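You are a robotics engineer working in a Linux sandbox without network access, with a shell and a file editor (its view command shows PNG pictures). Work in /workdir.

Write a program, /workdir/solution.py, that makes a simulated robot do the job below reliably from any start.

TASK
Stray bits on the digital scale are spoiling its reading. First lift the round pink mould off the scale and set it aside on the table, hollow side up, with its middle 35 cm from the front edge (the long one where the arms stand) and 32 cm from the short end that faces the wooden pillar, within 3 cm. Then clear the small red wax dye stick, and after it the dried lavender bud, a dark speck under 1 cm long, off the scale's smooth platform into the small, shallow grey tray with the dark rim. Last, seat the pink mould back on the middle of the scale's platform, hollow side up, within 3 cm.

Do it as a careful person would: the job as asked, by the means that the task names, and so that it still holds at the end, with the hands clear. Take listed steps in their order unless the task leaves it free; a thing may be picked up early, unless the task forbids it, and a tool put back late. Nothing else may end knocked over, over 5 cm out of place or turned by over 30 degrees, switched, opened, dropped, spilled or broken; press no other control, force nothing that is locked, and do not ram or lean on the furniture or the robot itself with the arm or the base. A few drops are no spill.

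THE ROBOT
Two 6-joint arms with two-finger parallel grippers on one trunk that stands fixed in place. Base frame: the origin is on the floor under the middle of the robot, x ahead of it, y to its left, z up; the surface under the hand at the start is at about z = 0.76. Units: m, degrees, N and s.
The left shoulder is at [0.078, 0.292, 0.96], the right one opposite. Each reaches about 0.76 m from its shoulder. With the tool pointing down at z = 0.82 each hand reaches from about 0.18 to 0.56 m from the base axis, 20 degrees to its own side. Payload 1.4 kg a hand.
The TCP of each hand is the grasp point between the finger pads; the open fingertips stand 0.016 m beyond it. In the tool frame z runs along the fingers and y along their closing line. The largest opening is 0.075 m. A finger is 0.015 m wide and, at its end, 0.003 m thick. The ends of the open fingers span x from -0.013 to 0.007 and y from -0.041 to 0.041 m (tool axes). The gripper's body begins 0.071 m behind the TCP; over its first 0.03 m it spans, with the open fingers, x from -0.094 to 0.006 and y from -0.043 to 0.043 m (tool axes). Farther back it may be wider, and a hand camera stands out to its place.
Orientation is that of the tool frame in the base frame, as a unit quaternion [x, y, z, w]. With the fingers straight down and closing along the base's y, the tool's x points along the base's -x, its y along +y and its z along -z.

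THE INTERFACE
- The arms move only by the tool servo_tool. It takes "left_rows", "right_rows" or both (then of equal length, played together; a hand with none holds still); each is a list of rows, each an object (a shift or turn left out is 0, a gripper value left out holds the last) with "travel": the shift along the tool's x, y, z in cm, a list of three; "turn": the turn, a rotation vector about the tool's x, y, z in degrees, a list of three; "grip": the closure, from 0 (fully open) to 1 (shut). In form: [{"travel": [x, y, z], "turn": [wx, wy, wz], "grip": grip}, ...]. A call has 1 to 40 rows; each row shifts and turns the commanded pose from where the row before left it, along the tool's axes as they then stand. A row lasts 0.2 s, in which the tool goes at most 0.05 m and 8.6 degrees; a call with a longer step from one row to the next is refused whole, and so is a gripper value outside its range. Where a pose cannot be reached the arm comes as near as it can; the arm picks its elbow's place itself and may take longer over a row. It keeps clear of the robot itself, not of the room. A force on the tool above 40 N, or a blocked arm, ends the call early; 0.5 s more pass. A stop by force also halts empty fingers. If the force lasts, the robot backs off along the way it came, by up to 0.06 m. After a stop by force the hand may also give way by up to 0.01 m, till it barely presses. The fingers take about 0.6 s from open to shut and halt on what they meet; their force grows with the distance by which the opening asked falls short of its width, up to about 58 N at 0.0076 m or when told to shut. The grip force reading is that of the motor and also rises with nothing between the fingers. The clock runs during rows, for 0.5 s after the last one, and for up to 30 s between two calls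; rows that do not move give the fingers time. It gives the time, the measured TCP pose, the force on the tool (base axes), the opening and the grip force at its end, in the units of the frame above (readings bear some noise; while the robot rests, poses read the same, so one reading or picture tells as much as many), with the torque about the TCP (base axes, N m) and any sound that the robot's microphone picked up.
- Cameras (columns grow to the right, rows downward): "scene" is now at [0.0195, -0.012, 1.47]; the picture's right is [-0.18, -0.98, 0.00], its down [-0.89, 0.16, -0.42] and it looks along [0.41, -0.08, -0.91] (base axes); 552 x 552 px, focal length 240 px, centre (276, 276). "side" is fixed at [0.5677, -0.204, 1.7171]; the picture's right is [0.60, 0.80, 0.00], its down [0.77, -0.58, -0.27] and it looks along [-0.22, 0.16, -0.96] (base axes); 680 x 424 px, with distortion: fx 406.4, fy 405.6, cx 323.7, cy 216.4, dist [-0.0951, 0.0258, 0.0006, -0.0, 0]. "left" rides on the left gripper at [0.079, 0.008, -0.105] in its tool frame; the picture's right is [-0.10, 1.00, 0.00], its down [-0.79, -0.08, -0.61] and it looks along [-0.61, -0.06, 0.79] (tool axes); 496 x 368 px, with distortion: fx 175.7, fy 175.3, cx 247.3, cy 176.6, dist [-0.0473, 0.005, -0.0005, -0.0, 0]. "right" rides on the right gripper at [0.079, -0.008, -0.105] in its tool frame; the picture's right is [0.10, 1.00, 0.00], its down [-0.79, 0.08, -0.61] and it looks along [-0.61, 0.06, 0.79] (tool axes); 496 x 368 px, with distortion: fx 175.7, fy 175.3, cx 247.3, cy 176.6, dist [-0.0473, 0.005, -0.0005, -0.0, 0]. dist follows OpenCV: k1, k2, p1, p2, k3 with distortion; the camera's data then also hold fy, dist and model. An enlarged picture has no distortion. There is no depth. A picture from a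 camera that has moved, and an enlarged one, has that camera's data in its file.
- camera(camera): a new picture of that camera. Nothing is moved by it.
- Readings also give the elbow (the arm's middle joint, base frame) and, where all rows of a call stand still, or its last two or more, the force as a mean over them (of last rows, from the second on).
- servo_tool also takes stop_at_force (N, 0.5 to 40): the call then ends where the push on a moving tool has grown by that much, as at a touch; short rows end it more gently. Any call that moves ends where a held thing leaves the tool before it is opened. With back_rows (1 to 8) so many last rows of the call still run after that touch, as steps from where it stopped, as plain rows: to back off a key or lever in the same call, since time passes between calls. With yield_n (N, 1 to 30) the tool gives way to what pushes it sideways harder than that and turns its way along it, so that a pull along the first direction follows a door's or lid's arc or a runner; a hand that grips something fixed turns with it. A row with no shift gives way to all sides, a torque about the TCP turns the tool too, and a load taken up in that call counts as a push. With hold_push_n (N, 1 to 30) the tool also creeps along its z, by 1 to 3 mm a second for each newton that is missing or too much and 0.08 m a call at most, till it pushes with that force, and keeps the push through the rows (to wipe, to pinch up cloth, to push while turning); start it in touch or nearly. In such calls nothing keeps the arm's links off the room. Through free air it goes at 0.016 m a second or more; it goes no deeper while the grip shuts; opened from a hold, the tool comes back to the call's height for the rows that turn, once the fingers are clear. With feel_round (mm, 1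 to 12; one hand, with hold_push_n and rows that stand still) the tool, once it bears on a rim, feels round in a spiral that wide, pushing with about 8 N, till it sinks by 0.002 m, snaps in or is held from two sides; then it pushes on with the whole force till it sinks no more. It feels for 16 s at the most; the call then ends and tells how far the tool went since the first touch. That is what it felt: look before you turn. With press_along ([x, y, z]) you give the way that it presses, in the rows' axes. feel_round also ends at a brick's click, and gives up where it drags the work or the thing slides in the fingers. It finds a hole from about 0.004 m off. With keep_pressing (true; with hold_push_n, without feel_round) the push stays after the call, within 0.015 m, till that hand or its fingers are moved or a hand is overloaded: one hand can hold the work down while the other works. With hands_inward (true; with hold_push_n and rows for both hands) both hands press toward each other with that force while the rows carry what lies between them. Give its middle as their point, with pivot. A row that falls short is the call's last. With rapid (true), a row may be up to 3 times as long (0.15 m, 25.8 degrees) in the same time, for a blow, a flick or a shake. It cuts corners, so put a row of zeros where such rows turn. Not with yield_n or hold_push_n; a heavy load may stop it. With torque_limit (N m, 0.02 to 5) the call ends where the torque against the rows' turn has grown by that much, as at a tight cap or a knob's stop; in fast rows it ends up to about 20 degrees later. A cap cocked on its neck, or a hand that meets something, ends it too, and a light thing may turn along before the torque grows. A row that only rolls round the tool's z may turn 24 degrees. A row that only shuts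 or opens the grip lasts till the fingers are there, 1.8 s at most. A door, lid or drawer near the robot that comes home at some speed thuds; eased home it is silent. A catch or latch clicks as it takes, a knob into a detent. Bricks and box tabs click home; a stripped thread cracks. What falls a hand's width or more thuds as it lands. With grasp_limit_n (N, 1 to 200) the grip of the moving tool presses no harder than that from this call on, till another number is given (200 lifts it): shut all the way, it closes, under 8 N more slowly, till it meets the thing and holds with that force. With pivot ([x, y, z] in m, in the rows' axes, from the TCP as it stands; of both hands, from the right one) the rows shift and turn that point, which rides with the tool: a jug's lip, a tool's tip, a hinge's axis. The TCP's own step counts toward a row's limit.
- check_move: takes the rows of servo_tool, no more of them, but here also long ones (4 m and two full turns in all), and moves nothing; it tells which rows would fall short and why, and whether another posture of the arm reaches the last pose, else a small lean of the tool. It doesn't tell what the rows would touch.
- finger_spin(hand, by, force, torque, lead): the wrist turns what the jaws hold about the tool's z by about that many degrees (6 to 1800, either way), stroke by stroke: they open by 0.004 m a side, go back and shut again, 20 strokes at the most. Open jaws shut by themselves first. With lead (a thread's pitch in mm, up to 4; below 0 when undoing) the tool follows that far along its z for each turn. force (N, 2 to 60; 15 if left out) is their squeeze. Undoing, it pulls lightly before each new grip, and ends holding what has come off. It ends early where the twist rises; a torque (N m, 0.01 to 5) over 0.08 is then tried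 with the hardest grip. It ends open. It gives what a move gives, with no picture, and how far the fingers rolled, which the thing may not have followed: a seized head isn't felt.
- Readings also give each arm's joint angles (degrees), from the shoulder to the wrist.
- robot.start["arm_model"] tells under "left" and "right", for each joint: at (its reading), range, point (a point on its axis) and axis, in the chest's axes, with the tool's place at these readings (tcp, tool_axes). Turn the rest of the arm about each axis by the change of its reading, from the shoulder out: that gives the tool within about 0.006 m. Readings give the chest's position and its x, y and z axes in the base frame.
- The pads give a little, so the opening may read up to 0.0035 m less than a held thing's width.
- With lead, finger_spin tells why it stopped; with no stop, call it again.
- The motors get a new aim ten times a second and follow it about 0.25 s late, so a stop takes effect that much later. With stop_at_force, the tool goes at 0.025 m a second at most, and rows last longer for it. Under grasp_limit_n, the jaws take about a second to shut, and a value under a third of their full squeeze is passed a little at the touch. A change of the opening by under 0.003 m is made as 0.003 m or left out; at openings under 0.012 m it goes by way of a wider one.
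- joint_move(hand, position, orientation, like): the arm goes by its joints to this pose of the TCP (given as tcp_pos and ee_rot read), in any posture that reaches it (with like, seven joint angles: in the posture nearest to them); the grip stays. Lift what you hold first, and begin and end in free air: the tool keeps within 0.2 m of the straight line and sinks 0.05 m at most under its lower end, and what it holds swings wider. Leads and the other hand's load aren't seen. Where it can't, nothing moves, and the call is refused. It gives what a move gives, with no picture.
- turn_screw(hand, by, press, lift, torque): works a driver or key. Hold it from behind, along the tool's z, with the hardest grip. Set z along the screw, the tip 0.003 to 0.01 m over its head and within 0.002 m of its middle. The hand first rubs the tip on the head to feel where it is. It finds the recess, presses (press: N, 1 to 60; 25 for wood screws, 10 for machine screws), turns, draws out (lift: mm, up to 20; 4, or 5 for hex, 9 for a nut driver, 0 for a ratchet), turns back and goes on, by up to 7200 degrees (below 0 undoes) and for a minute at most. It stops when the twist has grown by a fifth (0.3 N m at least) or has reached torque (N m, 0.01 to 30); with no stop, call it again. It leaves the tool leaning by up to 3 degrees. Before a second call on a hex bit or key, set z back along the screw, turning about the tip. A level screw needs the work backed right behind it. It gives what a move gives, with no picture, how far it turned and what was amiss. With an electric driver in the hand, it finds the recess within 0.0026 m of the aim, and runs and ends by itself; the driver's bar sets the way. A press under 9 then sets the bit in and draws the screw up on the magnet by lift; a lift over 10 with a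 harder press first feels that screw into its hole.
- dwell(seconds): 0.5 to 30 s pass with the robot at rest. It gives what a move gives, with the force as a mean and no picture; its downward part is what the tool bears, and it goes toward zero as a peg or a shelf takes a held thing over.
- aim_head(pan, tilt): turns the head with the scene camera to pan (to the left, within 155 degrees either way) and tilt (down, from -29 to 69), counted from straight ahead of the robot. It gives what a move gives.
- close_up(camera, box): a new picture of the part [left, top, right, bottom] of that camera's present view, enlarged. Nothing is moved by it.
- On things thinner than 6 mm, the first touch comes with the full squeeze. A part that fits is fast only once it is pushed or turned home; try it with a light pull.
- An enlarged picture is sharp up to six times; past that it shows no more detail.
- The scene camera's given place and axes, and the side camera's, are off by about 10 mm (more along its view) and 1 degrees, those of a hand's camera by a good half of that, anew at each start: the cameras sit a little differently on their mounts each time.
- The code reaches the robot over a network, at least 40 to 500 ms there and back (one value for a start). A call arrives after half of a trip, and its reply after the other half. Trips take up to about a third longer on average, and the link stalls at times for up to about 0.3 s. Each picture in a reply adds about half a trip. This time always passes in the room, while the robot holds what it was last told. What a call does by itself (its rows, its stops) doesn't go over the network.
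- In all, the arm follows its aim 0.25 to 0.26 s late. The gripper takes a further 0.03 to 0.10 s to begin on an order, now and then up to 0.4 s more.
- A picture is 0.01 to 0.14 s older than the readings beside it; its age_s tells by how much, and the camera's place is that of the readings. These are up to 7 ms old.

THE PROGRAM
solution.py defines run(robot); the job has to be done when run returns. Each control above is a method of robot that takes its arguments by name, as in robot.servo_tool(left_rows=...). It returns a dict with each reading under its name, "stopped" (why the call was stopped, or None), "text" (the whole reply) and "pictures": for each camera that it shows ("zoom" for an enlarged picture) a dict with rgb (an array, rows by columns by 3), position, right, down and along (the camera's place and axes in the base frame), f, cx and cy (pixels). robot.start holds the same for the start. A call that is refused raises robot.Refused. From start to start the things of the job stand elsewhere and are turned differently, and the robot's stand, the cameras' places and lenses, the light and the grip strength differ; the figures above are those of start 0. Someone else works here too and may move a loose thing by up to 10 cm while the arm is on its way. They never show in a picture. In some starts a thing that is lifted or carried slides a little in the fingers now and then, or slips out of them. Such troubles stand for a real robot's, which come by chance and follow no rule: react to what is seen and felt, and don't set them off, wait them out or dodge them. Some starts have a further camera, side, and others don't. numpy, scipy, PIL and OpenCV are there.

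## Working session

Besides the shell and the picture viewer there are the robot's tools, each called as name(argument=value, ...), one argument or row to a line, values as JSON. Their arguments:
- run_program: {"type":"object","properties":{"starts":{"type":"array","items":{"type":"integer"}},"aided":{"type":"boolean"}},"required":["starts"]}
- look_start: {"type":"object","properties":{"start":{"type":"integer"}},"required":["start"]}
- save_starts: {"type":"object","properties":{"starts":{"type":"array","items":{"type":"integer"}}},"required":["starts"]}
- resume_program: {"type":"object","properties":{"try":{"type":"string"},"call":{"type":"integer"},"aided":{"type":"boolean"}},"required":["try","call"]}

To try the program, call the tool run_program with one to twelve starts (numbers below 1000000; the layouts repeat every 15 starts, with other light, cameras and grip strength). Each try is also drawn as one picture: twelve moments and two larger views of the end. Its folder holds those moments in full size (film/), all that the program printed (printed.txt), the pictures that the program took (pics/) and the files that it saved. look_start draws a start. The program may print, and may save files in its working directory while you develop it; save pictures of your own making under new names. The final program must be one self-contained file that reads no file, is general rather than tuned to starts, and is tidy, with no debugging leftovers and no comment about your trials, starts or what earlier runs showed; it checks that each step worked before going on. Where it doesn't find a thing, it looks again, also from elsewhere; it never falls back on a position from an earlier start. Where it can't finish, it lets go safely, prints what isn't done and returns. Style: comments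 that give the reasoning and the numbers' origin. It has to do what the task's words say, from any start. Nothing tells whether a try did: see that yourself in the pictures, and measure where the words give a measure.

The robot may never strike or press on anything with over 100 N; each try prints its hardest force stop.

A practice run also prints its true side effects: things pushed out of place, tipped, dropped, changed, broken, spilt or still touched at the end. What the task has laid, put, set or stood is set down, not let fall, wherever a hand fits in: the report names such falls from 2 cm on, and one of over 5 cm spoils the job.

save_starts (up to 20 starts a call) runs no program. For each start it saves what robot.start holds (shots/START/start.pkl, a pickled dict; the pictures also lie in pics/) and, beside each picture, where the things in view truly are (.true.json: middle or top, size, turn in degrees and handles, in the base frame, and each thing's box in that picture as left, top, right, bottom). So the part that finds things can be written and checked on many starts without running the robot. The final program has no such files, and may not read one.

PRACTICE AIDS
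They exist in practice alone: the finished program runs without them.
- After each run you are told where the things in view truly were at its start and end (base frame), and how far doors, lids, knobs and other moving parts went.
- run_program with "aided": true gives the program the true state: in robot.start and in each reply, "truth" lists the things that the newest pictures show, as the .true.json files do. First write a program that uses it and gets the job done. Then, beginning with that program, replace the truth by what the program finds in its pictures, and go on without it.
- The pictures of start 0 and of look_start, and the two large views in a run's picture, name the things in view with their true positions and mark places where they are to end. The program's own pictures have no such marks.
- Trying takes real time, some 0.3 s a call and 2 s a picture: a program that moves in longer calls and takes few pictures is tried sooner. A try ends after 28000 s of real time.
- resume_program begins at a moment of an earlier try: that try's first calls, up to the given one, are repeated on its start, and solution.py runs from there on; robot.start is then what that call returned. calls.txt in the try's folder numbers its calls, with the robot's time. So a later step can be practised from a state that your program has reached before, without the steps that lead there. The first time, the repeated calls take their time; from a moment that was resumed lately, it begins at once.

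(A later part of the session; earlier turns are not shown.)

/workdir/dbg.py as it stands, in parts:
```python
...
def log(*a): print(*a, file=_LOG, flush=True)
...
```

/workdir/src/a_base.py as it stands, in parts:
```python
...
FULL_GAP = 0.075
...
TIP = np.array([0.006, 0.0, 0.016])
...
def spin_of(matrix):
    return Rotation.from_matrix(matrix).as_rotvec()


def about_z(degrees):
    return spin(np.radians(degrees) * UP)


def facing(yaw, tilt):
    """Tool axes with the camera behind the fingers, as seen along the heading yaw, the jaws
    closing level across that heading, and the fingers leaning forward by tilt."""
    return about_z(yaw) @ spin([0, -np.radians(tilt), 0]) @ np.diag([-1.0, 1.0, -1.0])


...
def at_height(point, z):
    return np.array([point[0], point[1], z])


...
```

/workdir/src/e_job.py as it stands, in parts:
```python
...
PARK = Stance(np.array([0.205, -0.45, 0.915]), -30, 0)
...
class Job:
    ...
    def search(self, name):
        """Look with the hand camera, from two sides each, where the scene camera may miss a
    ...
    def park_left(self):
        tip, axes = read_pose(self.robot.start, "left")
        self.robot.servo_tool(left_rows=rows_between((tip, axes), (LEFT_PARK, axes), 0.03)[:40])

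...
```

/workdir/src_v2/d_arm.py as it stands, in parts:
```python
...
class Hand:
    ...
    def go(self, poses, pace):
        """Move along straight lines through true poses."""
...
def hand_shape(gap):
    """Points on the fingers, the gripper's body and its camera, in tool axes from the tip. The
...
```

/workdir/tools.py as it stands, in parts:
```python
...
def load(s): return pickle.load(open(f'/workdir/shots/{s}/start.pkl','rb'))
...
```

```bash
cd /workdir && cat src/c_see2.py; echo ------; cat build.py; echo -----; cat drop.py; echo ----; cat dbg.py; echo ----; cat r1.py; cat lg.sh; cat sm.py
```

```text
# ---------------------------------------------------------------------------- seeing the rest

def open_ground(view, points, scale):
    """Which of the points are in the picture and not behind the scale, a red thing or a broad
    black one, which is the robot."""
    width = max(3, int(0.004 * view.pixels_per_metre(points.reshape(-1, 3).mean(axis=0))))
    black = cv2.morphologyEx(np.uint8(view.rgb.mean(axis=2) < 50), cv2.MORPH_OPEN, np.ones((width, width)))
    covered = cv2.dilate(black | (redness(view.rgb) > 0.15), np.ones((5, 5)))
    pixels = view.project(points)
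    column, row = np.moveaxis(np.clip(pixels, 0, view.size - 1).astype(int), -1, 0)
    sight = view.position - points
    behind = points + sight * (PLATFORM - points[..., 2:]) / sight[..., 2:]
    return view.shows(pixels) & (covered[row, column] == 0) & (scale.outside(points) > 0.003) & (scale.off_platform(behind) > 0)


def tray_guesses(view, near, reach, scale):
    """Places and headings at which all four sides of a tray-sized rectangle are darker than
    what lies just outside them, the best first."""
    step = 0.002
    points, colours, _ = view.plan(at_height(near, TABLE + TRAY[2]), 1.2 * reach + 0.075, step)
    light = np.log(ndimage.minimum_filter(colours.mean(axis=2), 2) + 8)
    light[~open_ground(view, points, scale)] = np.nan
    centre = (len(light) - 1) / 2
    half = np.round(TRAY[:2] / 2 / step).astype(int)
    guesses = []
    for yaw in range(-90, 90, 5):
        turning = cv2.getRotationMatrix2D((centre, centre), yaw, 1)
        turned = cv2.warpAffine(light, turning, light.shape, borderValue=np.nan)
        sides = []
        for axis, own, other in ((1, *half), (0, *half[::-1])):
            for way in (-1, 1):
                rim, table = (np.roll(turned, -way * (own + out), axis) for out in (-2, 6))
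                # A hidden stretch counts a little, so that fingers may cover part of the tray.
                contrast = np.nan_to_num(np.clip(table - rim, -0.1, 0.3), nan=0.06)
                sides.append(ndimage.uniform_filter1d(contrast, 2 * other - 6, 1 - axis))
        score = np.mean(sides, axis=0) + np.min(sides, axis=0)
        row, column = np.unravel_index(np.argmax(score), score.shape)
        x, y = cv2.invertAffineTransform(turning) @ [column, row, 1]
        foot = at_height(points[0, 0] + [x * step, y * step, 0], TABLE)
        guesses.append((score[row, column], Thing(foot, yaw, TRAY)))
    return [tray for score, tray in sorted(guesses, key=lambda item: -item[0])[:10] if score > 0.18]


def fit_tray(view, tray, scale):
    """Fit the tray's outer edge, where the picture gets brighter outward. Returns the length of
    edge that agrees and the tray; that length is 0 if much of the edge in view does not."""
    outward = np.array([[1.0, 0, 0], [-1, 0, 0], [0, 1, 0], [0, -1, 0]])
    counts = (17, 17, 27, 27)                                       # a point every 3 mm
    spots = np.vstack([way * TRAY / 2 + np.outer(np.linspace(-1, 1, count), np.cross(way, UP) * (TRAY / 2 - 0.008))
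                       for way, count in zip(outward, counts)])
    outward = np.repeat(outward, counts, axis=0)
    for reach in (0.010, 0.006, 0.004):
        points, normal = tray.world(spots), outward @ about_z(tray.yaw).T
        # On the sides turned away from the camera the outline is the rim, elsewhere the foot
        # with 2 mm of shadow.
        far = np.sum(normal * (points - view.position), axis=1, keepdims=True) > 0
        points += np.where(far, UP * TRAY[2], 0.002 * normal)
        steps = np.arange(-reach - 0.0015, reach + 0.0016, 0.0005)
        points = points[:, None] + steps[:, None] * normal[:, None]
        light = np.log(view.colours(view.project(points)).mean(axis=2) + 8)
        # Of two rises, wall to rim and rim to table, the one that ends at the table's brightness.
        rise = (light[:, 6:] - light[:, :-6]) * (light[:, 6:] > light.max(axis=1, keepdims=True) - 0.15)
        seen = open_ground(view, points, scale).all(axis=1)
        good = seen & (rise.max(axis=1) > 0.07)
        if good.sum() < 20:
            return 0, tray
        offset = steps[3:-3][rise.argmax(axis=1)][good]
        effect = np.c_[outward[good, :2], np.cross(spots, outward)[good, 2]]
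        result = least_squares(lambda x: np.r_[effect @ x - offset, x * [0.1, 0.1, 0.01]], np.zeros(3),
                               loss="cauchy", f_scale=reach / 4, x_scale=[0.01, 0.01, 0.1])
        tray = Thing(tray.world([*result.x[:2], 0]), tray.yaw + np.degrees(result.x[2]), TRAY)
    agree = np.abs(result.fun[:-3]) < 0.0025
    both_ways = min(np.sum(agree & (outward[good, axis] != 0)) for axis in (0, 1)) >= 6
    return 0.003 * agree.sum() * (both_ways and agree.sum() > 0.6 * seen.sum()), tray


def find_tray(view, near, reach, scale, known):
    """It takes 12 cm of the tray's edge to find it anew, and 8 cm to confirm a known place."""
    fits = [fit_tray(view, guess, scale) for guess in tray_guesses(view, near, reach, scale)]
    if known is not None:
        length, tray = fit_tray(view, known, scale)
        fits.append((length + 0.04, tray))
    length, tray = max(fits, key=lambda fit: fit[0], default=(0, None))
    return tray if length > 0.12 else None


def find_specks(view, middle, reach):
    """Dark specks of the bud's size that lie at the height of middle, the darkest first. The bud
    is under half as bright as its ground; print and smudges are lighter or thinner."""
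    step = 0.0005
    points, colours, shown = view.plan(middle + UP * BUD[2] / 2, reach, step)
    grey = cv2.GaussianBlur(colours.mean(axis=2), (0, 0), 1.0) + 1
    ground = cv2.morphologyEx(grey, cv2.MORPH_CLOSE, np.ones((21, 21), np.uint8))
    darkness = np.where(shown, grey / ground, 1)
    labels, _ = ndimage.label(darkness < 0.66)
    found = []
    for number, box in enumerate(ndimage.find_objects(labels), 1):
        box = tuple(slice(max(0, side.start - 14), side.stop + 14) for side in box)
        core = labels[box] == number
        if not 12 <= core.sum() <= 600:
            continue
        darkest = np.unravel_index(np.argmin(np.where(core, darkness[box], 1)), core.shape)
        parts, _ = ndimage.label(grey[box] < (grey[box][darkest] + ground[box][darkest]) / 2)
        speck = parts == parts[darkest]
        around = ndimage.binary_dilation(speck, iterations=5)
        spots = points[box][speck]
        spread, axes = np.linalg.eigh(np.cov(spots[:, :2].T))
        width, length = 4 * np.sqrt(np.abs(spread))                 # the axes of an even ellipse
        # A fingertip or a wall's shadow runs on to the border of the patch; the bud ends.
        alone = not (speck[[0, -1]].any() or speck[:, [0, -1]].any()) and shown[box][around].all()
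        if alone and 0.005 < length < 0.017 and 0.002 < width < 0.009 and np.mean(is_red(colours[box][around])) < 0.3:
            found.append((darkness[box][darkest], Thing(at_height(spots.mean(axis=0), middle[2]), heading(axes[:, 1]), BUD)))
    return [speck for dark, speck in sorted(found, key=lambda item: item[0]) if dark < 0.6]


def find_table_edge(view, start, outward, turns, things):
    """The table's edge beyond start, toward the heading outward give or take one of turns: the
    line along which the beige floor begins. The bluish table must come close to that line, but
    its last 4 cm may be in the robot's shadow. Returns the outward normal and a point on it."""
    step, lag = 0.002, 2
    out, side = np.meshgrid(np.arange(0, 0.62, step), np.arange(-0.4, 0.4, 0.004), indexing="ij")
    best = (0.04, None)                                             # 4 cm of clear edge at least
    for turn in turns:
        axes = about_z(outward + turn)
        points = at_height(start, TABLE) + np.dstack([out, side, 0 * out]) @ axes.T
        pixels = view.project(points)
        colours = view.colours(pixels)
        usable = view.shows(pixels) & (redness(colours) < 0.15)
        for thing in things:
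            usable &= thing.outside(points) > 0.01 + thing.size[2]
        grey, blue = colours.mean(axis=2), np.log((colours[..., 2] + 8) / (colours[..., 0] + 8))
        lit = usable & (grey > 75)
        if lit.sum() < 200:
            continue
        beige = np.percentile(blue[lit], 80) - blue
        floor = np.clip((beige - 0.03) / 0.06, 0, 1) * np.clip((grey / np.median(grey[lit]) - 0.45) / 0.25, 0, 1)
        table_before = ndimage.maximum_filter1d(lit & (beige < 0.04), 21, axis=0, origin=10)
        onset = (floor[2 * lag:] - floor[:-2 * lag]) * usable[2 * lag:] * (usable & table_before)[:-2 * lag]
        score = ndimage.uniform_filter1d(0.004 * onset.sum(axis=1), 3)
        if score.max() > best[0]:
            best = (score.max(), (axes[:, 0], start + axes[:, 0] * step * (score.argmax() + lag)))
    return best[1]


def find_fingertips(view, tcp, axes, gap, darkness):
    """The pixels of the open fingers' two tip corners. The fingers are taken to be what has less
    than the share darkness of the brightness of the table, which fills most of the picture."""
    grey = view.rgb.mean(axis=2)
    labels, _ = ndimage.label(grey < darkness * np.median(grey))
    dark = np.argwhere(labels)[:, ::-1]
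    tips = []
    for side in (-1, 1):
        tip = tcp + axes @ (TIP + [0, side * (gap / 2 + 0.0015), 0])
        expected = view.project(tip)
        across = view.project(tip + 0.001 * axes[:, 1]) - expected
        millimetre = np.linalg.norm(across)
        across /= millimetre
        outward = np.array([across[1], -across[0]])
        root = view.project(tcp + axes @ [0.004, side * (gap / 2 + 0.008), -0.012])
        near = dark[np.abs(dark[:, 0] - expected[0]) < 18 * millimetre]
        if not len(near):
            return None
        owners = labels[near[:, 1], near[:, 0]]
        finger = near[owners == owners[np.argmin(np.linalg.norm(near - root, axis=1))]]
        black = np.percentile(grey[finger[:, 1], finger[:, 0]], 25)
        # Finer: the farthest reach of what is darker than midway between finger and table.
        fine = finger[np.argmax(finger @ outward)] + np.dstack(np.meshgrid(*[np.arange(-12, 12.1, 0.25)] * 2))
        patch = view.colours(fine).mean(axis=2)
        parts, _ = ndimage.label(patch < (np.median(patch[:24]) + black) / 2)
        if not parts[48, 48] or np.any(parts[0] == parts[48, 48]):  # it does not end here
            return None
        inside = fine[parts == parts[48, 48]]
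        height = inside @ outward
        tips.append(across * np.mean(inside[height > height.max() - millimetre] @ across) + outward * height.max())
    return np.array(tips)
------
import glob,sys,re
mode=sys.argv[1]; extra=sys.argv[2:] 
files=sorted(glob.glob('/workdir/src/[a-y]_*.py'))
s=''.join(open(f).read() for f in files)
if mode=='final': s=''.join(l for l in s.splitlines(True) if '#DBG' not in l).rstrip('\n')+'\n'
else: s+=open('/workdir/dbg.py').read()
for e in extra: s+=open(e).read() if e.endswith('.py') else '\n'+e+'\n'
compile(s,'solution.py','exec'); open('/workdir/solution.py','w').write(s); print(len(s.splitlines()),'lines')
-----

# ---- practice harness: open the fingers in mid-carry
import os
_rng = np.random.default_rng(int.from_bytes(os.urandom(4), 'little'))
DROPS = {}
_travel = Job.travel
def _travel2(self, stance):
    name = self.holding
    todo = DROPS.get(name)
    if todo and apart(self.hand.tip, stance.tip) > 0.08:
        what = todo.pop(0)
        if what is not None:
            hand = self.hand
            def go2(poses, pace):
                del hand.go
                poses = list(poses)
                mids = np.array([tip + axes @ self.load.mean(axis=0) for tip, axes in poses])
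                if what[0] == 'edge':
                    d = _rng.uniform(*what[1:]) / 1000; k = int(np.argmin(np.abs(self.scale.off_platform(mids) - d)))
                elif what[0] == 'tray':
                    d = _rng.uniform(*what[1:]) / 1000; k = int(np.argmin(np.abs(self.things['tray'].outside(mids) - d)))
                else:
                    k = int(_rng.uniform(*what) * len(poses))
                rows = []
                for i, pose in enumerate(poses[:k + 3]):
                    following = hand.as_read(*pose)[0]
                    new = rows_between(hand.aim, following, pace); hand.aim = following
                    if i == k: new[-1]['grip'] = float(max(0, 1 - (hand.gap + 0.014) / FULL_GAP))
                    rows += new
                log('DROP    ', name, 'at', (mids[k] - self.scale.middle) * 1000, 'off %.0f' % (1000 * self.scale.off_platform(mids[k])))
                hand.play(rows); hand.aim = hand.read
                self.holding = None
                raise Trouble('dropped on purpose')
            hand.go = go2
    return _travel(self, stance)
Job.travel = _travel2
----
import pickle as _pk
np.set_printoptions(precision=1, suppress=True, linewidth=200)
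_LOG = open('log.txt', 'w')
def log(*a): print(*a, file=_LOG, flush=True)
def logmove(h, n):
    r = h.reply
    log('   t%.0f n%d tip' % (r['clock'], n), h.tip * 1000, 'yaw %.0f tilt %.1f roll %.1f' % (heading(np.cross(h.axes[:, 1], UP)), np.degrees(np.arcsin(-h.axes[2, 0])), np.degrees(np.arcsin(h.axes[2, 1]))), 'lag', (h.read[0] - h.aim[0]) * 1000, 'el %.0f' % h.joints[2], 'Fz', r['right_wrist_force'][2], 'gap %.1f' % (1000 * h.gap), r['right_finger_force'], r['stopped'] or '', *[l[:300] for l in r['text'].splitlines() if not l.startswith(('clock','left_','right_','right joints','chest','head','truth'))])
_KEPT = []
def keep(name, view, **more):
    d = dict(view.__dict__); d['rgb'] = np.uint8(np.round(view.rgb)); _KEPT.append((name, d, {k: (v.__dict__ if hasattr(v, '__dict__') else v) for k, v in more.items()}))
    _pk.dump(_KEPT[-1], open('k%03d_%s.pkl' % (len(_KEPT), name), 'wb'))
def show(t): return None if t is None else (t.foot * 1000, round(float(t.yaw), 1), *(['SLOPE %.0f' % t.slope] if t.slope else []), *(['EDGE'] if 0.015 < t.size[2] < 0.021 else []))
----
from dev import *
import time
class R:
    def __init__(s,st): s.start=st
    def camera(s,camera): return {'pictures':{'right':s.start['pictures']['right']}}
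def mk(s):
    st=load(s); T=truth(s); job=Job(R(st))
    c=np.array(T['scale platform_top'][0]['top']); job.scale=Scale(c,0)
    tr=T['small weighing tray'][0]
    job.things={'tray':Thing(at_height(tr['centre'],TABLE),tr['yaw']+90,TRAY),'mould':Thing(c+[0,0.04,0],0,MOULD),'stick':Thing(c+[0.025,-0.055,0],0,STICK),'bud':Thing(c+[-0.04,-0.05,0],90,BUD)}
    job.front=(np.array([1.,0,0]),c[0]-0.22); job.spot=at_height(c+[0.13,-0.188,0],TABLE)
    return job
if __name__=='__main__':
  ims=[]
  for s in range(15):
    job=mk(s); c=job.scale.middle; print(s,c*1000)
    im=np.full((380,520,3),255,np.uint8)
    P=lambda p:np.int32(np.stack([130-(p[...,1]-c[1])*1000,170-(p[...,0]-c[0])*1000],-1))
    for t in job.obstacles()+[job.scale.panel]:
        cv2.polylines(im,[P(t.world(np.array([[1,1,0],[1,-1,0],[-1,-1,0],[-1,1,0]])*t.size/2))],True,(0,0,0))
    t=time.time()
    for name,a,b,col in (('mould',job.things['mould'].foot,job.spot,(255,0,200)),('stick',job.things['stick'].foot,job.things['tray'].foot,(255,0,0)),('bud',job.things['bud'].foot,job.things['tray'].foot,(0,0,255)),('mould',job.spot,c,(0,160,0))):
        job.holding=name; w=job.route(a,b); job.things[name]=replace(job.things[name],foot=b); cv2.polylines(im,[P(w)],False,col,2)
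    print(time.time()-t); cv2.putText(im,str(s),(4,18),0,0.65,(0,0,0),2); ims.append(im)
  sheet(ims,5,'v/a.png',0.65)
#!/bin/bash
# condensed log
grep -v '^   t[0-9]' runs/$1*/log.txt | grep -v 'learn\|travel\|scale fit' | sed 's/array//g; s/  */ /g; s/(\[ */[/g; s/\])/]/g' | cut -c1-${2:-230}
import sys,glob,re
for r in sorted(glob.glob('/workdir/runs/%s*'%sys.argv[1]),key=lambda r:int(r.split('start')[-1])):
    L=open(r+'/log.txt').read().splitlines(); out=[]
    for i,l in enumerate(L):
        if l.startswith('SPOT'): out.append('spot'+re.sub(r' +',' ',l[15:]))
        if l.startswith('=='): out.append('|'+l[3:18])
        if l.startswith(('TROUBLE','GIVEUP','DROP')): out.append('!!'+l[8:90]+'@%d'%(i+1))
    print(r.split('/')[-1],' '.join(out))
```

```bash
cd /workdir && ls runs | tail -30; grep -h "body\|out of reach" runs/*/log.txt | cut -c1-420 | head -40
```

```text
012_start8
012_start9
013_start10
013_start11
013_start13
013_start14
013_start6
013_start7
014_start15
014_start16
014_start17
014_start18
014_start19
014_start20
014_start21
014_start22
014_start25
014_start26
014_start27
014_start29
015_start0
015_start10
015_start12
015_start2
015_start4
015_start7
016_start0
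016_start4
016_start5
016_start7
   t57 n15 tip [ 569.7 -152.2  850.1] yaw 16 tilt 19.0 roll -1.6 lag [-4.9 10.3  2.8] el 16 Fz -0.2 gap 65.4 16.3  right hand out of reach, approached as far as the arm can: row 14 (row 14: the arm can't take that pose from this posture; short by 0.008 m and 1.0 degrees)
   t304 n19 tip [ 218.  -326.3  876.2] yaw 4 tilt 5.5 roll -1.1 lag [ -36.  -181.3   64.1] el 137 Fz 1.3 gap 74.9 0.1  right hand out of reach, approached as far as the arm can: row 8 (row 8: the arm would meet the robot's body; short by 0.014 m and 5.0 degrees)
   t307 n12 tip [ 217.9 -326.2  876.2] yaw 4 tilt 5.5 roll -1.1 lag [ -16.3 -115.7   15. ] el 137 Fz 1.0 gap 74.9 0.1  right hand out of reach, approached as far as the arm can: row 1 (row 1: the arm would meet the robot's body; short by 0.01 m and 1.0 degrees)
   t308 n2 tip [ 217.8 -326.2  876.1] yaw 4 tilt 5.5 roll -1.1 lag [-0.1  0.  14.9] el 137 Fz 0.9 gap 74.9 0.0  right hand out of reach, approached as far as the arm can: row 1 (row 1: the arm would meet the robot's body; short by 0.008 m and 0.0 degrees)
   t337 n18 tip [ 238.5 -192.2  824.3] yaw 34 tilt 14.2 roll 0.2 lag [ 26.9 227.3 -95.8] el 146 Fz 0.0 gap 74.9 0.2  right hand out of reach, approached as far as the arm can: row 4 (row 4: the arm would meet the robot's body; short by 0.011 m and 2.0 degrees)
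   t678 n19 tip [ 223.2 -353.5  878.3] yaw -7 tilt 6.8 roll -0.3 lag [ -32.6 -201.7   67.1] el 137 Fz 0.6 gap 74.9 0.1  right hand out of reach, approached as far as the arm can: row 6 (row 6: the arm would meet the robot's body; short by 0.01 m and 3.0 degrees)
   t681 n14 tip [ 223.3 -353.1  878.8] yaw -7 tilt 6.8 roll -0.3 lag [ -18.  -133.6   14.8] el 137 Fz 0.6 gap 74.9 0.1  right hand out of reach, approached as far as the arm can: row 1 (row 1: the arm would meet the robot's body; short by 0.011 m and 1.0 degrees)
   t683 n2 tip [ 222.7 -352.6  877.6] yaw -7 tilt 6.7 roll -0.3 lag [-0.6  0.4 13.8] el 137 Fz 1.8 gap 74.9 0.0  right hand out of reach, approached as far as the arm can: row 1 (row 1: the arm would meet the robot's body; short by 0.006 m and 0.0 degrees)
   t702 n1 tip [ 252.  -130.2  779.2] yaw 41 tilt 23.2 roll -0.1 lag [1.  1.1 6.7] el 150 Fz 0.9 gap 74.9 0.0  right hand out of reach, approached as far as the arm can: row 1 (row 1: the arm would meet the robot's body; short by 0.006 m and 1.0 degrees)
   t703 n1 tip [ 251.9 -130.2  779.2] yaw 41 tilt 23.2 roll -0.1 lag [-0.1  0.   5.6] el 150 Fz 1.7 gap 74.9 0.0  right hand out of reach, approached as far as the arm can: row 1 (row 1: the arm would meet the robot's body; short by 0.006 m and 0.0 degrees)
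   t704 n1 tip [ 251.9 -130.2  779.1] yaw 41 tilt 23.2 roll -0.1 lag [0.  0.  5.5] el 150 Fz 2.3 gap 74.9 0.1  right hand out of reach, approached as far as the arm can: row 1 (row 1: the arm would meet the robot's body; short by 0.006 m and 0.0 degrees)
   t706 n1 tip [ 251.7 -130.2  779.3] yaw 41 tilt 23.2 roll -0.1 lag [-0.2  0.   5.8] el 150 Fz 1.3 gap 74.9 0.0  right hand out of reach, approached as far as the arm can: row 1 (row 1: the arm would meet the robot's body; short by 0.006 m and 0.0 degrees)
   t707 n1 tip [ 251.6 -130.2  779.3] yaw 41 tilt 23.1 roll -0.2 lag [-0.  -0.   5.7] el 150 Fz 1.8 gap 74.9 0.1  right hand out of reach, approached as far as the arm can: row 1 (row 1: the arm would meet the robot's body; short by 0.005 m and 0.0 degrees)
   t713 n18 tip [ 244.8 -178.5  852.5] yaw 35 tilt 19.6 roll -0.1 lag [ 34.7 239.  -70.5] el 144 Fz 1.3 gap 74.9 0.0  right hand out of reach, approached as far as the arm can: row 3 (row 3: the arm would meet the robot's body; short by 0.008 m and 1.0 degrees)
   t733 n2 tip [ 253.  -124.8  781.6] yaw 42 tilt 24.2 roll -0.0 lag [-2.3 -0.3  4.4] el 150 Fz 2.6 gap 74.9 0.0  right hand out of reach, approached as far as the arm can: row 2 (row 2: the arm would meet the robot's body; short by 0.004 m and 0.0 degrees)
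   t734 n1 tip [ 252.9 -124.7  781.4] yaw 42 tilt 24.1 roll 0.0 lag [-0.2  0.3  6.7] el 150 Fz 2.1 gap 74.9 0.1  right hand out of reach, approached as far as the arm can: row 1 (row 1: the arm would meet the robot's body; short by 0.007 m and 0.0 degrees)
   t736 n1 tip [ 252.8 -124.8  781.4] yaw 42 tilt 24.1 roll 0.0 lag [-0.1 -0.1  6.7] el 150 Fz 2.8 gap 74.9 0.0  right hand out of reach, approached as far as the arm can: row 1 (row 1: the arm would meet the robot's body; short by 0.007 m and 0.0 degrees)
   t737 n1 tip [ 252.8 -124.8  781.3] yaw 42 tilt 24.1 roll 0.0 lag [0.  0.  6.6] el 150 Fz 1.5 gap 74.9 0.0  right hand out of reach, approached as far as the arm can: row 1 (row 1: the arm would meet the robot's body; short by 0.006 m and 0.0 degrees)
   t738 n1 tip [ 252.7 -124.9  781.3] yaw 42 tilt 24.1 roll 0.0 lag [-0.1 -0.1  6.7] el 150 Fz 2.0 gap 74.9 0.1  right hand out of reach, approached as far as the arm can: row 1 (row 1: the arm would meet the robot's body; short by 0.007 m and 0.0 degrees)
   t739 n1 tip [ 252.7 -124.9  781.3] yaw 42 tilt 24.1 roll 0.0 lag [0.  0.  6.7] el 150 Fz 2.3 gap 74.9 0.1  right hand out of reach, approached as far as the arm can: row 1 (row 1: the arm would meet the robot's body; short by 0.007 m and 0.0 degrees)
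   t746 n18 tip [ 244.4 -182.5  860.2] yaw 35 tilt 19.2 roll -0.5 lag [ 34.3 235.4 -62.6] el 143 Fz 0.7 gap 74.9 0.0  right hand out of reach, approached as far as the arm can: row 4 (row 4: the arm would meet the robot's body; short by 0.018 m and 3.0 degrees)
   t766 n1 tip [ 253.5 -124.4  781.5] yaw 43 tilt 24.3 roll 0.1 lag [-3.5  2.4 10.6] el 150 Fz 2.1 gap 74.9 0.0  right hand out of reach, approached as far as the arm can: row 1 (row 1: the arm would meet the robot's body; short by 0.007 m and 0.0 degrees)
   t768 n1 tip [ 253.4 -124.5  781.4] yaw 43 tilt 24.2 roll 0.0 lag [-0.1 -0.1  6.7] el 150 Fz 2.7 gap 74.9 0.1  right hand out of reach, approached as far as the arm can: row 1 (row 1: the arm would meet the robot's body; short by 0.007 m and 0.0 degrees)
   t769 n1 tip [ 253.4 -124.5  781.4] yaw 43 tilt 24.2 roll 0.0 lag [0.  0.  6.7] el 150 Fz 1.7 gap 74.9 0.0  right hand out of reach, approached as far as the arm can: row 1 (row 1: the arm would meet the robot's body; short by 0.006 m and 0.0 degrees)
   t770 n1 tip [ 253.3 -124.6  781.3] yaw 43 tilt 24.2 roll 0.0 lag [-0.1 -0.1  6.6] el 150 Fz 3.4 gap 74.9 0.2  right hand out of reach, approached as far as the arm can: row 1 (row 1: the arm would meet the robot's body; short by 0.007 m and 0.0 degrees)
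   t771 n1 tip [ 253.3 -124.6  781.3] yaw 43 tilt 24.2 roll 0.0 lag [0.  0.  6.7] el 150 Fz 2.3 gap 74.9 0.1  right hand out of reach, approached as far as the arm can: row 1 (row 1: the arm would meet the robot's body; short by 0.007 m and 0.0 degrees)
   t778 n18 tip [ 244.9 -182.6  859.8] yaw 35 tilt 19.5 roll -0.6 lag [ 34.8 235.5 -63. ] el 143 Fz -0.2 gap 74.9 0.1  right hand out of reach, approached as far as the arm can: row 4 (row 4: the arm would meet the robot's body; short by 0.018 m and 3.0 degrees)
   t798 n1 tip [ 253.6 -125.4  781.6] yaw 43 tilt 24.0 roll -0.0 lag [-3.3 -1.3  9.3] el 150 Fz 3.1 gap 74.9 0.1  right hand out of reach, approached as far as the arm can: row 1 (row 1: the arm would meet the robot's body; short by 0.007 m and 0.0 degrees)
   t799 n1 tip [ 253.5 -125.4  781.5] yaw 43 tilt 24.0 roll -0.0 lag [-0.1  0.   6.8] el 150 Fz 2.1 gap 74.9 0.1  right hand out of reach, approached as far as the arm can: row 1 (row 1: the arm would meet the robot's body; short by 0.006 m and 0.0 degrees)
   t800 n1 tip [ 253.5 -125.5  781.5] yaw 43 tilt 24.0 roll -0.0 lag [ 0.  -0.1  6.8] el 150 Fz 2.0 gap 74.9 0.1  right hand out of reach, approached as far as the arm can: row 1 (row 1: the arm would meet the robot's body; short by 0.007 m and 0.0 degrees)
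   t801 n1 tip [ 253.4 -125.5  781.4] yaw 43 tilt 24.0 roll -0.0 lag [-0.1  0.   6.7] el 150 Fz 2.0 gap 74.9 0.0  right hand out of reach, approached as far as the arm can: row 1 (row 1: the arm would meet the robot's body; short by 0.007 m and 0.0 degrees)
   t802 n1 tip [ 253.4 -125.6  781.4] yaw 43 tilt 24.0 roll -0.0 lag [ 0.  -0.1  6.7] el 150 Fz 1.4 gap 74.9 0.0  right hand out of reach, approached as far as the arm can: row 1 (row 1: the arm would meet the robot's body; short by 0.007 m and 0.0 degrees)
   t809 n18 tip [ 243.9 -181.1  856.5] yaw 36 tilt 19.1 roll -0.6 lag [ 33.9 236.9 -66.1] el 143 Fz -0.1 gap 74.9 0.0  right hand out of reach, approached as far as the arm can: row 4 (row 4: the arm would meet the robot's body; short by 0.018 m and 3.0 degrees)
   t829 n2 tip [ 252.5 -125.5  781.8] yaw 43 tilt 24.3 roll -0.0 lag [-2.1  0.3  5.9] el 150 Fz 2.0 gap 74.9 0.0  right hand out of reach, approached as far as the arm can: row 2 (row 2: the arm would meet the robot's body; short by 0.003 m and 0.0 degrees)
   t830 n1 tip [ 252.5 -125.6  781.7] yaw 43 tilt 24.3 roll -0.0 lag [-0.2 -0.1  6.8] el 150 Fz 1.4 gap 74.9 0.0  right hand out of reach, approached as far as the arm can: row 1 (row 1: the arm would meet the robot's body; short by 0.008 m and 0.0 degrees)
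   t832 n1 tip [ 252.4 -125.6  781.7] yaw 43 tilt 24.3 roll -0.0 lag [-0.1  0.   6.8] el 150 Fz 2.0 gap 74.9 0.1  right hand out of reach, approached as far as the arm can: row 1 (row 1: the arm would meet the robot's body; short by 0.006 m and 0.0 degrees)
   t833 n1 tip [ 252.3 -125.6  781.7] yaw 43 tilt 24.2 roll 0.0 lag [-0.  -0.   6.8] el 150 Fz 1.8 gap 74.9 0.0  right hand out of reach, approached as far as the arm can: row 1 (row 1: the arm would meet the robot's body; short by 0.007 m and 0.0 degrees)
   t834 n1 tip [ 252.2 -125.7  781.6] yaw 43 tilt 24.2 roll 0.0 lag [-0.1 -0.1  6.7] el 150 Fz 1.5 gap 74.9 0.0  right hand out of reach, approached as far as the arm can: row 1 (row 1: the arm would meet the robot's body; short by 0.007 m and 0.0 degrees)
   t835 n1 tip [ 252.1 -125.7  781.6] yaw 43 tilt 24.2 roll 0.0 lag [-0.1  0.   6.8] el 150 Fz 2.1 gap 74.9 0.1  right hand out of reach, approached as far as the arm can: row 1 (row 1: the arm would meet the robot's body; short by 0.007 m and 0.0 degrees)
   t842 n18 tip [ 243.7 -177.7  855. ] yaw 36 tilt 19.6 roll -0.4 lag [ 33.9 240.1 -67.5] el 143 Fz 0.8 gap 74.9 0.0  right hand out of reach, approached as far as the arm can: row 3 (row 3: the arm would meet the robot's body; short by 0.008 m and 1.0 degrees)
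```

```bash
cd /workdir && python - <<'E'
import pickle,json
from dev import *
st=load(0)
print(json.dumps(st['arm_model']['right'],indent=None)[:1800])
E
cat dev.py | head -60
```

```text
{"at": [29.08, 12.37, 0.0, 92.34, 75.95, 89.81, 29.17], "range": [[-148.0, 173.0], [-88.0, 118.0], [0.0, 0.0], [2.0, 175.0], [-88.0, 88.0], [2.0, 178.0], [-118.0, 118.0]], "point": [[0.06, -0.3, -0.0409], [0.0775, -0.2903, 0.0], [0.0775, -0.2903, 0.0], [0.1269, -0.2628, 0.2579], [0.3473, -0.1402, 0.2537], [0.3811, -0.1214, 0.1792], [0.3462, -0.1407, 0.1444]], "axis": [[0.0, 0.0, 1.0], [-0.4861, 0.8739, 0.0], [0.0, 0.0, 0.0], [-0.4861, 0.8739, 0.0], [-0.4861, 0.8739, 0.0], [-0.8739, -0.486, 0.0115], [-0.0117, -0.0027, -0.9999]], "slides": [false, false, false, false, false, false, false], "tcp": [0.3006, -0.141, 0.0139], "tool_axes": [[-0.9999, 0.0016, 0.0117], [0.0016, 1.0, -0.0027], [-0.0117, -0.0027, -0.9999]]}
import glob
from tools import *
for f in sorted(glob.glob('/workdir/src/[a-y]_*.py')): exec(compile(open(f).read(),f,'exec'))
np.set_printoptions(precision=1,suppress=True)
def mkview(d):
    v=View.__new__(View); v.__dict__=dict(d); v.rgb=d['rgb'].astype(np.float32); return v
def mkthing(d):
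    s=d['size']; s=next((x for x in (MOULD,STICK,BUD,TRAY) if np.allclose(x,s)),s); return Thing(d['foot'],d['yaw'],s)
LOG=set()
def log(*a):
    if a[0] in LOG: print(*a)
def keep(*a,**k): pass
def show(t): return None if t is None else (t.foot * 1000, round(float(t.yaw), 1), round(float(t.slope)))
```

```bash
cd /workdir && cat > env1.py <<'E'

def run(robot):
    import re, json
    job = Job(robot); hand = job.hand
    job.park_left()
    hand.go([(np.array([0.40,-0.25,0.95]), facing(0,0))], 0.03)
    base = hand.linkage.point[0]
    out=[]
    def row(a,b):
        (tip,axes),(to,final)=a,b
        travel = axes.T @ ((to - tip) - (final - axes) @ TIP)
        return {"travel": (100*travel).tolist(), "turn": np.degrees(spin_of(axes.T@final)).tolist()}
    first=True
    for swing in (-45,-15,15,40,60):
      for off in (-60,0,60):
        for tilt in (0,14,27):
          for z in (0.77,0.83,0.9):
            axes=facing(swing+off,tilt); d=about_z(swing)[:,0]
            poses=[hand.aim,(at_height(base+d*0.38,0.93),axes)]+[(at_height(base+d*s,z),axes) for s in np.arange(0.38,0.10,-0.01)]
            rows=[row(a,b) for a,b in zip(poses,poses[1:])]
            try: r=robot.check_move(right_rows=rows)
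            except robot.Refused as e: log('refused',e); continue
            if first: log({k:v for k,v in r.items() if k!='pictures'}); first=False
            out.append((swing,off,tilt,z,r['text']))
    json.dump(out,open('env.json','w'))
E
python build.py dev env1.py
```

```text
1713 lines
```

run_program(
  starts=[0],
  aided=true,
)

```text
start 0: the program ran to its end; ended at 72 s after 138 calls; force stops 0; side effects: none; picture: runs/017_start0/film.png
truly, at the start (base frame, m): seven-petal silicone mould middle [0.4, 0.158, 0.812], turned -90.0 degrees; white desk top top [0.39, -0.2, 0.76], turned -90.0 degrees; wax dye stick middle [0.425, 0.063, 0.807], turned -90.0 degrees; small weighing tray top [0.415, -0.13, 0.763], turned -131.0 degrees; scale platform top [0.4, 0.118, 0.801], turned -90.0 degrees; digital scale middle [0.4, 0.102, 0.78], turned 0.0 degrees; tare button middle [0.35, 0.004, 0.783], slid to -0.0 (shut 0.0, open 0.002); scale power button middle [0.456, 0.005, 0.784], slid to -0.0 (shut 0.0, open 0.002); small weighing tray middle [0.415, -0.13, 0.766], turned -131.0 degrees; steel tray middle [0.625, 0.235, 0.769], turned -90.0 degrees; lockable drawer middle [0.344, -0.017, 0.64], slid to 0.0 (shut 0.0, open 0.33); large fresh five-petal wax flower middle [0.65, 0.285, 0.778], turned -90.0 degrees; five-petal silicone mould middle [0.65, 0.285, 0.777], turned -90.0 degrees; wax rose middle [0.55, 0.415, 0.775], turned -90.0 degrees; wax dye stick middle [0.693, 0.053, 0.77], turned -87.0 degrees; blue hand fan rotor middle [0.659, -0.165, 0.803], turned to 0.0 degrees (shut 0.0, open 360.0)
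truly, at the end (base frame, m): seven-petal silicone mould middle [0.4, 0.158, 0.812], turned -90.0 degrees; white desk top top [0.39, -0.2, 0.76], turned -90.0 degrees; wax dye stick middle [0.425, 0.063, 0.807], turned -90.0 degrees; small weighing tray top [0.415, -0.13, 0.763], turned -131.0 degrees; scale platform top [0.4, 0.118, 0.801], turned -90.0 degrees; small weighing tray middle [0.415, -0.13, 0.766], turned -131.0 degrees; wax rose middle [0.55, 0.415, 0.775], turned -90.0 degrees; small five-petal silicone mould middle [0.659, -0.308, 0.798], turned -90.0 degrees; blue hand fan rotor middle [0.659, -0.165, 0.803], turned to 0.0 degrees (shut 0.0, open 360.0); tare button middle [0.35, 0.004, 0.783], slid to -0.0 (shut 0.0, open 0.002); blue hand fan middle [0.661, -0.204, 0.792], turned -87.0 degrees; scale power button middle [0.456, 0.005, 0.784], slid to -0.0 (shut 0.0, open 0.002); stick box middle [0.659, -0.277, 0.775], turned -90.0 degrees; black hand fan button middle [0.702, -0.203, 0.829], slid to -0.0 (shut 0.0, open 0.002); slotted basket middle [0.681, -0.238, 0.795], turned -90.0 degrees; large wax peony middle [0.699, -0.321, 0.826], turned -70.0 degrees
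truly, parts that move: tare button slides from 0 (shut) to 2 (open) mm: -0 at the start, -0 to -0 on the way, -0 at the end; scale power button slides from 0 (shut) to 2 (open) mm: -0 at the start, -0 to -0 on the way, -0 at the end; lockable drawer slides from 0 (shut) to 330 (open) mm: 0 at the start, 0 to 0 on the way, 0 at the end; blue hand fan rotor turns from 0 (shut) to 360 (open) degrees: 0 at the start, 0 to 0 on the way, 0 at the end; black hand fan button slides from 0 (shut) to 2 (open) mm: -0 at the start, -0 to -0 on the way, -0 at the end
```

```bash
cd /workdir && tail -2 runs/017_start0/log.txt | cut -c1-1500; python - <<'E'
import json
o=json.load(open('runs/017_start0/env.json'))
print(len(o))
for r in o[60:66]: print(r[:4], r[4][:500])
E
```

```text
   t6 n7 tip [ 397.2 -250.3  952.3] yaw -0 tilt 0.2 roll -0.1 lag [-2.8 -0.3  2.3] el 75 Fz -1.3 gap 74.9 0.1 
{'stopped': None, 'text': "right hand would fall short: row 19, 20, 21, 22, 23, 24, 25, 26, 27, 28, 29, 30 (row 19: the arm would meet the robot's body; short by 0.004 m and 0.0 degrees; no clear posture reaches the last pose from here)", 'right hand would fall short': "row 19, 20, 21, 22, 23, 24, 25, 26, 27, 28, 29, 30 (row 19: the arm would meet the robot's body; short by 0.004 m and 0.0 degrees; no clear posture reaches the last pose from here)", 'truth': [{'name': 'seven-petal silicone mould', 'centre': [0.4, 0.158, 0.812], 'size': [0.073, 0.073, 0.022], 'yaw': -90.0, 'tilt': 0, 'foot_top_z': [0.801, 0.823]}, {'name': 'white desk top', 'top': [0.39, -0.2, 0.76], 'size': [0.34, 0.38], 'yaw': -90.0}, {'name': 'wax dye stick', 'centre': [0.425, 0.063, 0.807], 'size': [0.02, 0.06, 0.013], 'yaw': -90.0, 'tilt': 0, 'foot_top_z': [0.801, 0.814]}, {'name': 'small weighing tray', 'top': [0.415, -0.13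, 0.763], 'size': [0.056, 0.088], 'yaw': -131.0}, {'name': 'scale platform', 'top': [0.4, 0.118, 0.801], 'size': [0.17, 0.132], 'yaw': -90.0}, {'name': 'small weighing tray', 'centre': [0.415, -0.13, 0.766], 'size': [0.066, 0.098, 0.012], 'yaw': -131.0, 'tilt': 0, 'foot_top_z': [0.76, 0.771]}, {'name': 'wax rose', 'centre': [0.55, 0.415, 0.775], 'size': [0.038, 0.037, 0.03], 'yaw': -90.0, 'tilt': 0, 'foot_top_z': [0.76, 0.79]}, {'name': 'small five-petal silicone mould', 'centre': [0.659, -0.308, 0.798], 'size': [0.056, 0.056, 0.023], 'yaw': -90.0, 'tilt': 0, 'foot_top_z': [0.786, 0.80
135
[15, -60, 27, 0.77] right hand would fall short: row 18, 19, 20, 21, 22, 23, 24, 25, 26, 27, 28, 29, 30 (row 18: the arm would meet the robot's body; short by 0.011 m and 0.0 degrees; no clear posture reaches the last pose from here)
[15, -60, 27, 0.83] right hand would fall short: row 25, 26, 27, 28, 29, 30 (row 25: the arm would meet the robot's body; short by 0.004 m and 0.0 degrees; no clear posture reaches the last pose from here)
[15, -60, 27, 0.9] right hand would fall short: row 27, 28, 29, 30 (row 27: the arm would meet the robot's body; short by 0.008 m and 0.0 degrees; no clear posture reaches the last pose from here)
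[15, 0, 0, 0.77] right hand would fall short: row 27, 28, 29, 30 (row 27: the arm would meet the robot's body; short by 0.005 m and 0.0 degrees; no clear posture reaches the last pose from here)
[15, 0, 0, 0.83] right hand would fall short: row 25, 26, 27, 28, 29, 30 (row 25: the arm would meet the robot's body; short by 0.012 m and 0.0 degrees; no clear posture reaches the last pose from here)
[15, 0, 0, 0.9] right hand would fall short: row 28, 29, 30 (row 28: the arm would meet the robot's body; short by 0.012 m and 0.0 degrees; no clear posture reaches the last pose from here; it does with the tool turned by [-4.0, 14.0, 0.0] degrees about the base axes)
```

```bash
cd /workdir && python - <<'E'
import json,re
from dev import *
o=json.load(open('runs/017_start0/env.json'))
base=np.array([0.06,-0.3,0])
T={}
for sw,off,tilt,z,t in o:
    m=re.search(r'row (\d+): ([^;]*);',t)
    if not m: T[(sw,off,tilt,z)]='  none '; continue
    n=int(m.group(1)); s=0.38-0.01*(n-2)
    why='B' if 'body' in m.group(2) else 'p' if 'posture' in m.group(2) else '?'
    tip=at_height(base+about_z(sw)[:,0]*s,z); ax=facing(sw+off,tilt); cam=tip+ax@[0.073,-0.008,-0.121]
    T[(sw,off,tilt,z)]='%3.0f%s cam(%4.0f %4.0f %4.0f)'%(s*1000,why,*(cam*1000))
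for sw in (-45,-15,15,40,60):
  for off in (-60,0,60):
    for tilt in (0,14,27):
        print('%4d %4d %3d'%(sw,off,tilt),' | '.join(T[(sw,off,tilt,z)] for z in (0.77,0.83,0.9)))
E
```

```text
 -45  -60   0 210B cam( 220 -376  891) | 200B cam( 213 -369  951) | 110B cam( 149 -305 1021)
 -45  -60  14 220B cam( 234 -357  870) | 200B cam( 220 -343  930) | 120B cam( 163 -286 1000)
 -45  -60  27 220B cam( 239 -338  845) | 200B cam( 225 -323  905) | 130B cam( 175 -274  975)
 -45    0   0 160B cam( 116 -367  891) | 150B cam( 109 -360  951) | 120B cam(  88 -339 1021)
 -45    0  14 190B cam( 118 -369  870) | 190B cam( 118 -369  930) | 170B cam( 104 -355 1000)
 -45    0  27 300B cam( 182 -433  845) | 190B cam( 104 -355  905) | 200B cam( 111 -362  975)
 -45   60   0 160B cam( 105 -440  891) | 160B cam( 105 -440  951) | 110B cam(  69 -404 1021)
 -45   60  14 190B cam( 100 -468  870) | 170B cam(  86 -454  930) | 120B cam(  50 -418 1000)
 -45   60  27 210B cam(  95 -487  845) | 180B cam(  73 -466  905) | 130B cam(  38 -431  975)
 -15  -60   0 160B cam( 188 -273  891) | 150B cam( 178 -270  951) | 110B cam( 140 -260 1021)
 -15  -60  14 170B cam( 191 -249  870) | 150B cam( 171 -244  930) | 120B cam( 142 -236 1000)
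 -15  -60  27 170B cam( 185 -230  845) | 150B cam( 166 -225  905) | 130B cam( 147 -220  975)
 -15    0   0 130B cam( 113 -322  891) | 150B cam( 132 -328  951) | 120B cam( 103 -320 1021)
 -15    0  14 170B cam( 125 -326  870) | 190B cam( 145 -331  930) | 170B cam( 125 -326 1000)
 -15    0  27 250B cam( 184 -341  845) | 190B cam( 126 -326  905) | 200B cam( 135 -328  975)
 -15   60   0 150B cam( 159 -396  891) | 130B cam( 140 -391  951) | 110B cam( 120 -386 1021)
 -15   60  14 160B cam( 149 -418  870) | 140B cam( 130 -413  930) | 120B cam( 111 -407 1000)
 -15   60  27 190B cam( 164 -440  845) | 150B cam( 126 -429  905) | 130B cam( 106 -424  975)
  15  -60   0 150B cam( 148 -215  891) | 130B cam( 128 -220  951) | 110B cam( 109 -226 1021)
  15  -60  14 160B cam( 138 -193  870) | 140B cam( 119 -199  930) | 120B cam(  99 -204 1000)
  15  -60  27 220B cam( 182 -164  845) | 150B cam( 114 -182  905) | 130B cam(  95 -187  975)
  15    0   0 130B cam( 117 -293  891) | 150B cam( 136 -288  951) | 120B cam( 107 -296 1021)
  15    0  14 160B cam( 120 -292  870) | 180B cam( 139 -287  930) | 170B cam( 130 -290 1000)
  15    0  27 250B cam( 188 -274  845) | 190B cam( 130 -290  905) | 200B cam( 139 -287  975)
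  15   60   0 160B cam( 203 -331  891) | 150B cam( 194 -334  951) | 110B cam( 155 -344 1021)
  15   60  14 170B cam( 206 -355  870) | 150B cam( 187 -360  930) | 120B cam( 158 -368 1000)
  15   60  27 170B cam( 201 -374  845) | 150B cam( 182 -379  905) | 130B cam( 162 -384  975)
  40  -60   0 160B cam( 111 -180  891) | 150B cam( 104 -186  951) | 110B cam(  73 -212 1021)
  40  -60  14 180B cam( 101 -158  870) | 160B cam(  86 -170  930) | 120B cam(  55 -196 1000)
  40  -60  27 320B cam( 190  -61  845) | 170B cam(  75 -157  905) | 130B cam(  44 -183  975)
  40    0   0 180B cam( 147 -237  891) | 170B cam( 139 -244  951) | 120B cam( 101 -276 1021)
  40    0  14 200B cam( 142 -242  870) | 190B cam( 134 -248  930) | 170B cam( 119 -261 1000)
  40    0  27 280B cam( 188 -203  845) | 190B cam( 119 -261  905) | 200B cam( 126 -255  975)
  40   60   0 230B cam( 257 -223  891) | 190B cam( 226 -248  951) | 110B cam( 165 -300 1021)
  40   60  14 220B cam( 254 -256  870) | 190B cam( 231 -275  930) | 120B cam( 177 -320 1000)
  40   60  27 210B cam( 250 -282  845) | 190B cam( 234 -295  905) | 130B cam( 188 -333  975)
  60  -60   0 200B cam(  87 -135  891) | 200B cam(  87 -135  951) | 110B cam(  42 -213 1021)
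  60  -60  14 240B cam(  80 -100  870) | 220B cam(  70 -117  930) | 120B cam(  20 -204 1000)
  60  -60  27 380B cam( 130   21  845) | 230B cam(  55 -109  905) | 130B cam(   5 -195  975)
  60    0   0 310B cam( 185  -99  891) | 280B cam( 170 -125  951) | 120B cam(  90 -263 1021)
  60    0  14 330B cam( 182 -105  870) | 280B cam( 157 -148  930) | 170B cam( 102 -243 1000)
  60    0  27 350B cam( 182 -105  845) | 290B cam( 152 -157  905) | 200B cam( 107 -235  975)
  60   60   0 380B cam( 293  -30  891) | 310B cam( 258  -91  951) | 110B cam( 158 -264 1021)
  60   60  14 370B cam( 302  -62  870) | 300B cam( 267 -123  930) | 120B cam( 177 -279 1000)
  60   60  27 340B cam( 297 -105  845) | 290B cam( 272 -149  905) | 130B cam( 192 -287  975)
```

```bash
cd /workdir && cat > env2.py <<'E'
import json,re
from dev import *
o=json.load(open('runs/017_start0/env.json'))
base=np.array([0.06,-0.3,0])
def cramp(tip,axes,R,X,Z):
    p=tip+hand_shape(FULL_GAP)@axes.T
    return max(np.max(R-np.linalg.norm((p-base)[:,:2],axis=1)), np.max(np.minimum(X-p[:,0],Z-p[:,2])))
for R,X,Z in ((0.085,0.17,0.94),(0.08,0.17,0.94),(0.09,0.175,0.95)):
  T={};D=[]
  for sw,off,tilt,z,t in o:
    m=re.search(r'row (\d+): ([^;]*);',t); s=0.38-0.01*(int(m.group(1))-2)
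    ax=facing(sw+off,tilt)
    p=next(q for q in np.arange(0.45,0.0,-0.002) if cramp(at_height(base+about_z(sw)[:,0]*q,z),ax,R,X,Z)>0)
    T[(sw,off,tilt,z)]=(p-s)*1000; D.append((p-s)*1000)
  print(R,X,Z,np.percentile(D,[0,5,50,95,100]))
  if R==0.085:
   for sw in (-45,-15,15,40,60):
    print(sw,' || '.join(' | '.join(' '.join('%3.0f'%T[(sw,off,tilt,z)] for z in (0.77,0.83,0.9)) for tilt in (0,14,27)) for off in (-60,0,60)))
print(cramp(PARK.tip,PARK.axes,0.085,0.17,0.94),cramp(np.array([0.22,-0.32,0.9]),facing(0,0),0.085,0.17,0.94))
for tip,y,t in (((218,-326,876),4,5.5),((238.5,-192,824),34,14),((252,-130,779),41,23),((244.5,-182,860),35,19)): print(cramp(np.array(tip)/1000,facing(y,t),0.085,0.17,0.94))
E
python env2.py
```

```text
0.085 0.17 0.94 [ 12.   16.   60.  195.6 244. ]
-45  58  68 134 |  42  62 112 |  36  56  92 || 116 126  88 | 116 108  46 |  30 140  30 || 126 126  64 | 138 146  66 | 150 180  66
-15  18  28  56 |  12  32  48 |  16  36  40 ||  84  64  56 |  74  46  38 |  18  78  30 ||  40  60  42 |  52  66  38 |  40  80  34
15  52  72  42 |  64  78  38 |  20  90  34 ||  80  60  56 |  80  50  38 |  12  72  30 ||  18  28  56 |  12  32  48 |  16  36  40
40 110 120  56 | 128 136  56 |  16 166  56 ||  66  76  68 |  78  78  38 |  20 110  30 ||  12  52 112 |  18  48  94 |  24  44  78
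60 204 204 110 | 210 228 116 |  70 220 120 ||  22  52 192 |  34  74 150 |  36  96 128 ||  18  88 244 |  12  82 204 |  24  74 184
0.08 0.17 0.94 [ 12.   16.   60.  195.6 244. ]
0.09 0.175 0.95 [ 18.   22.   72.  212.6 320. ]
-0.01000000000000012 0.01752407836865065
0.02937152180337492
0.03327739135254276
0.03206037684196031
0.014780462228984548
```

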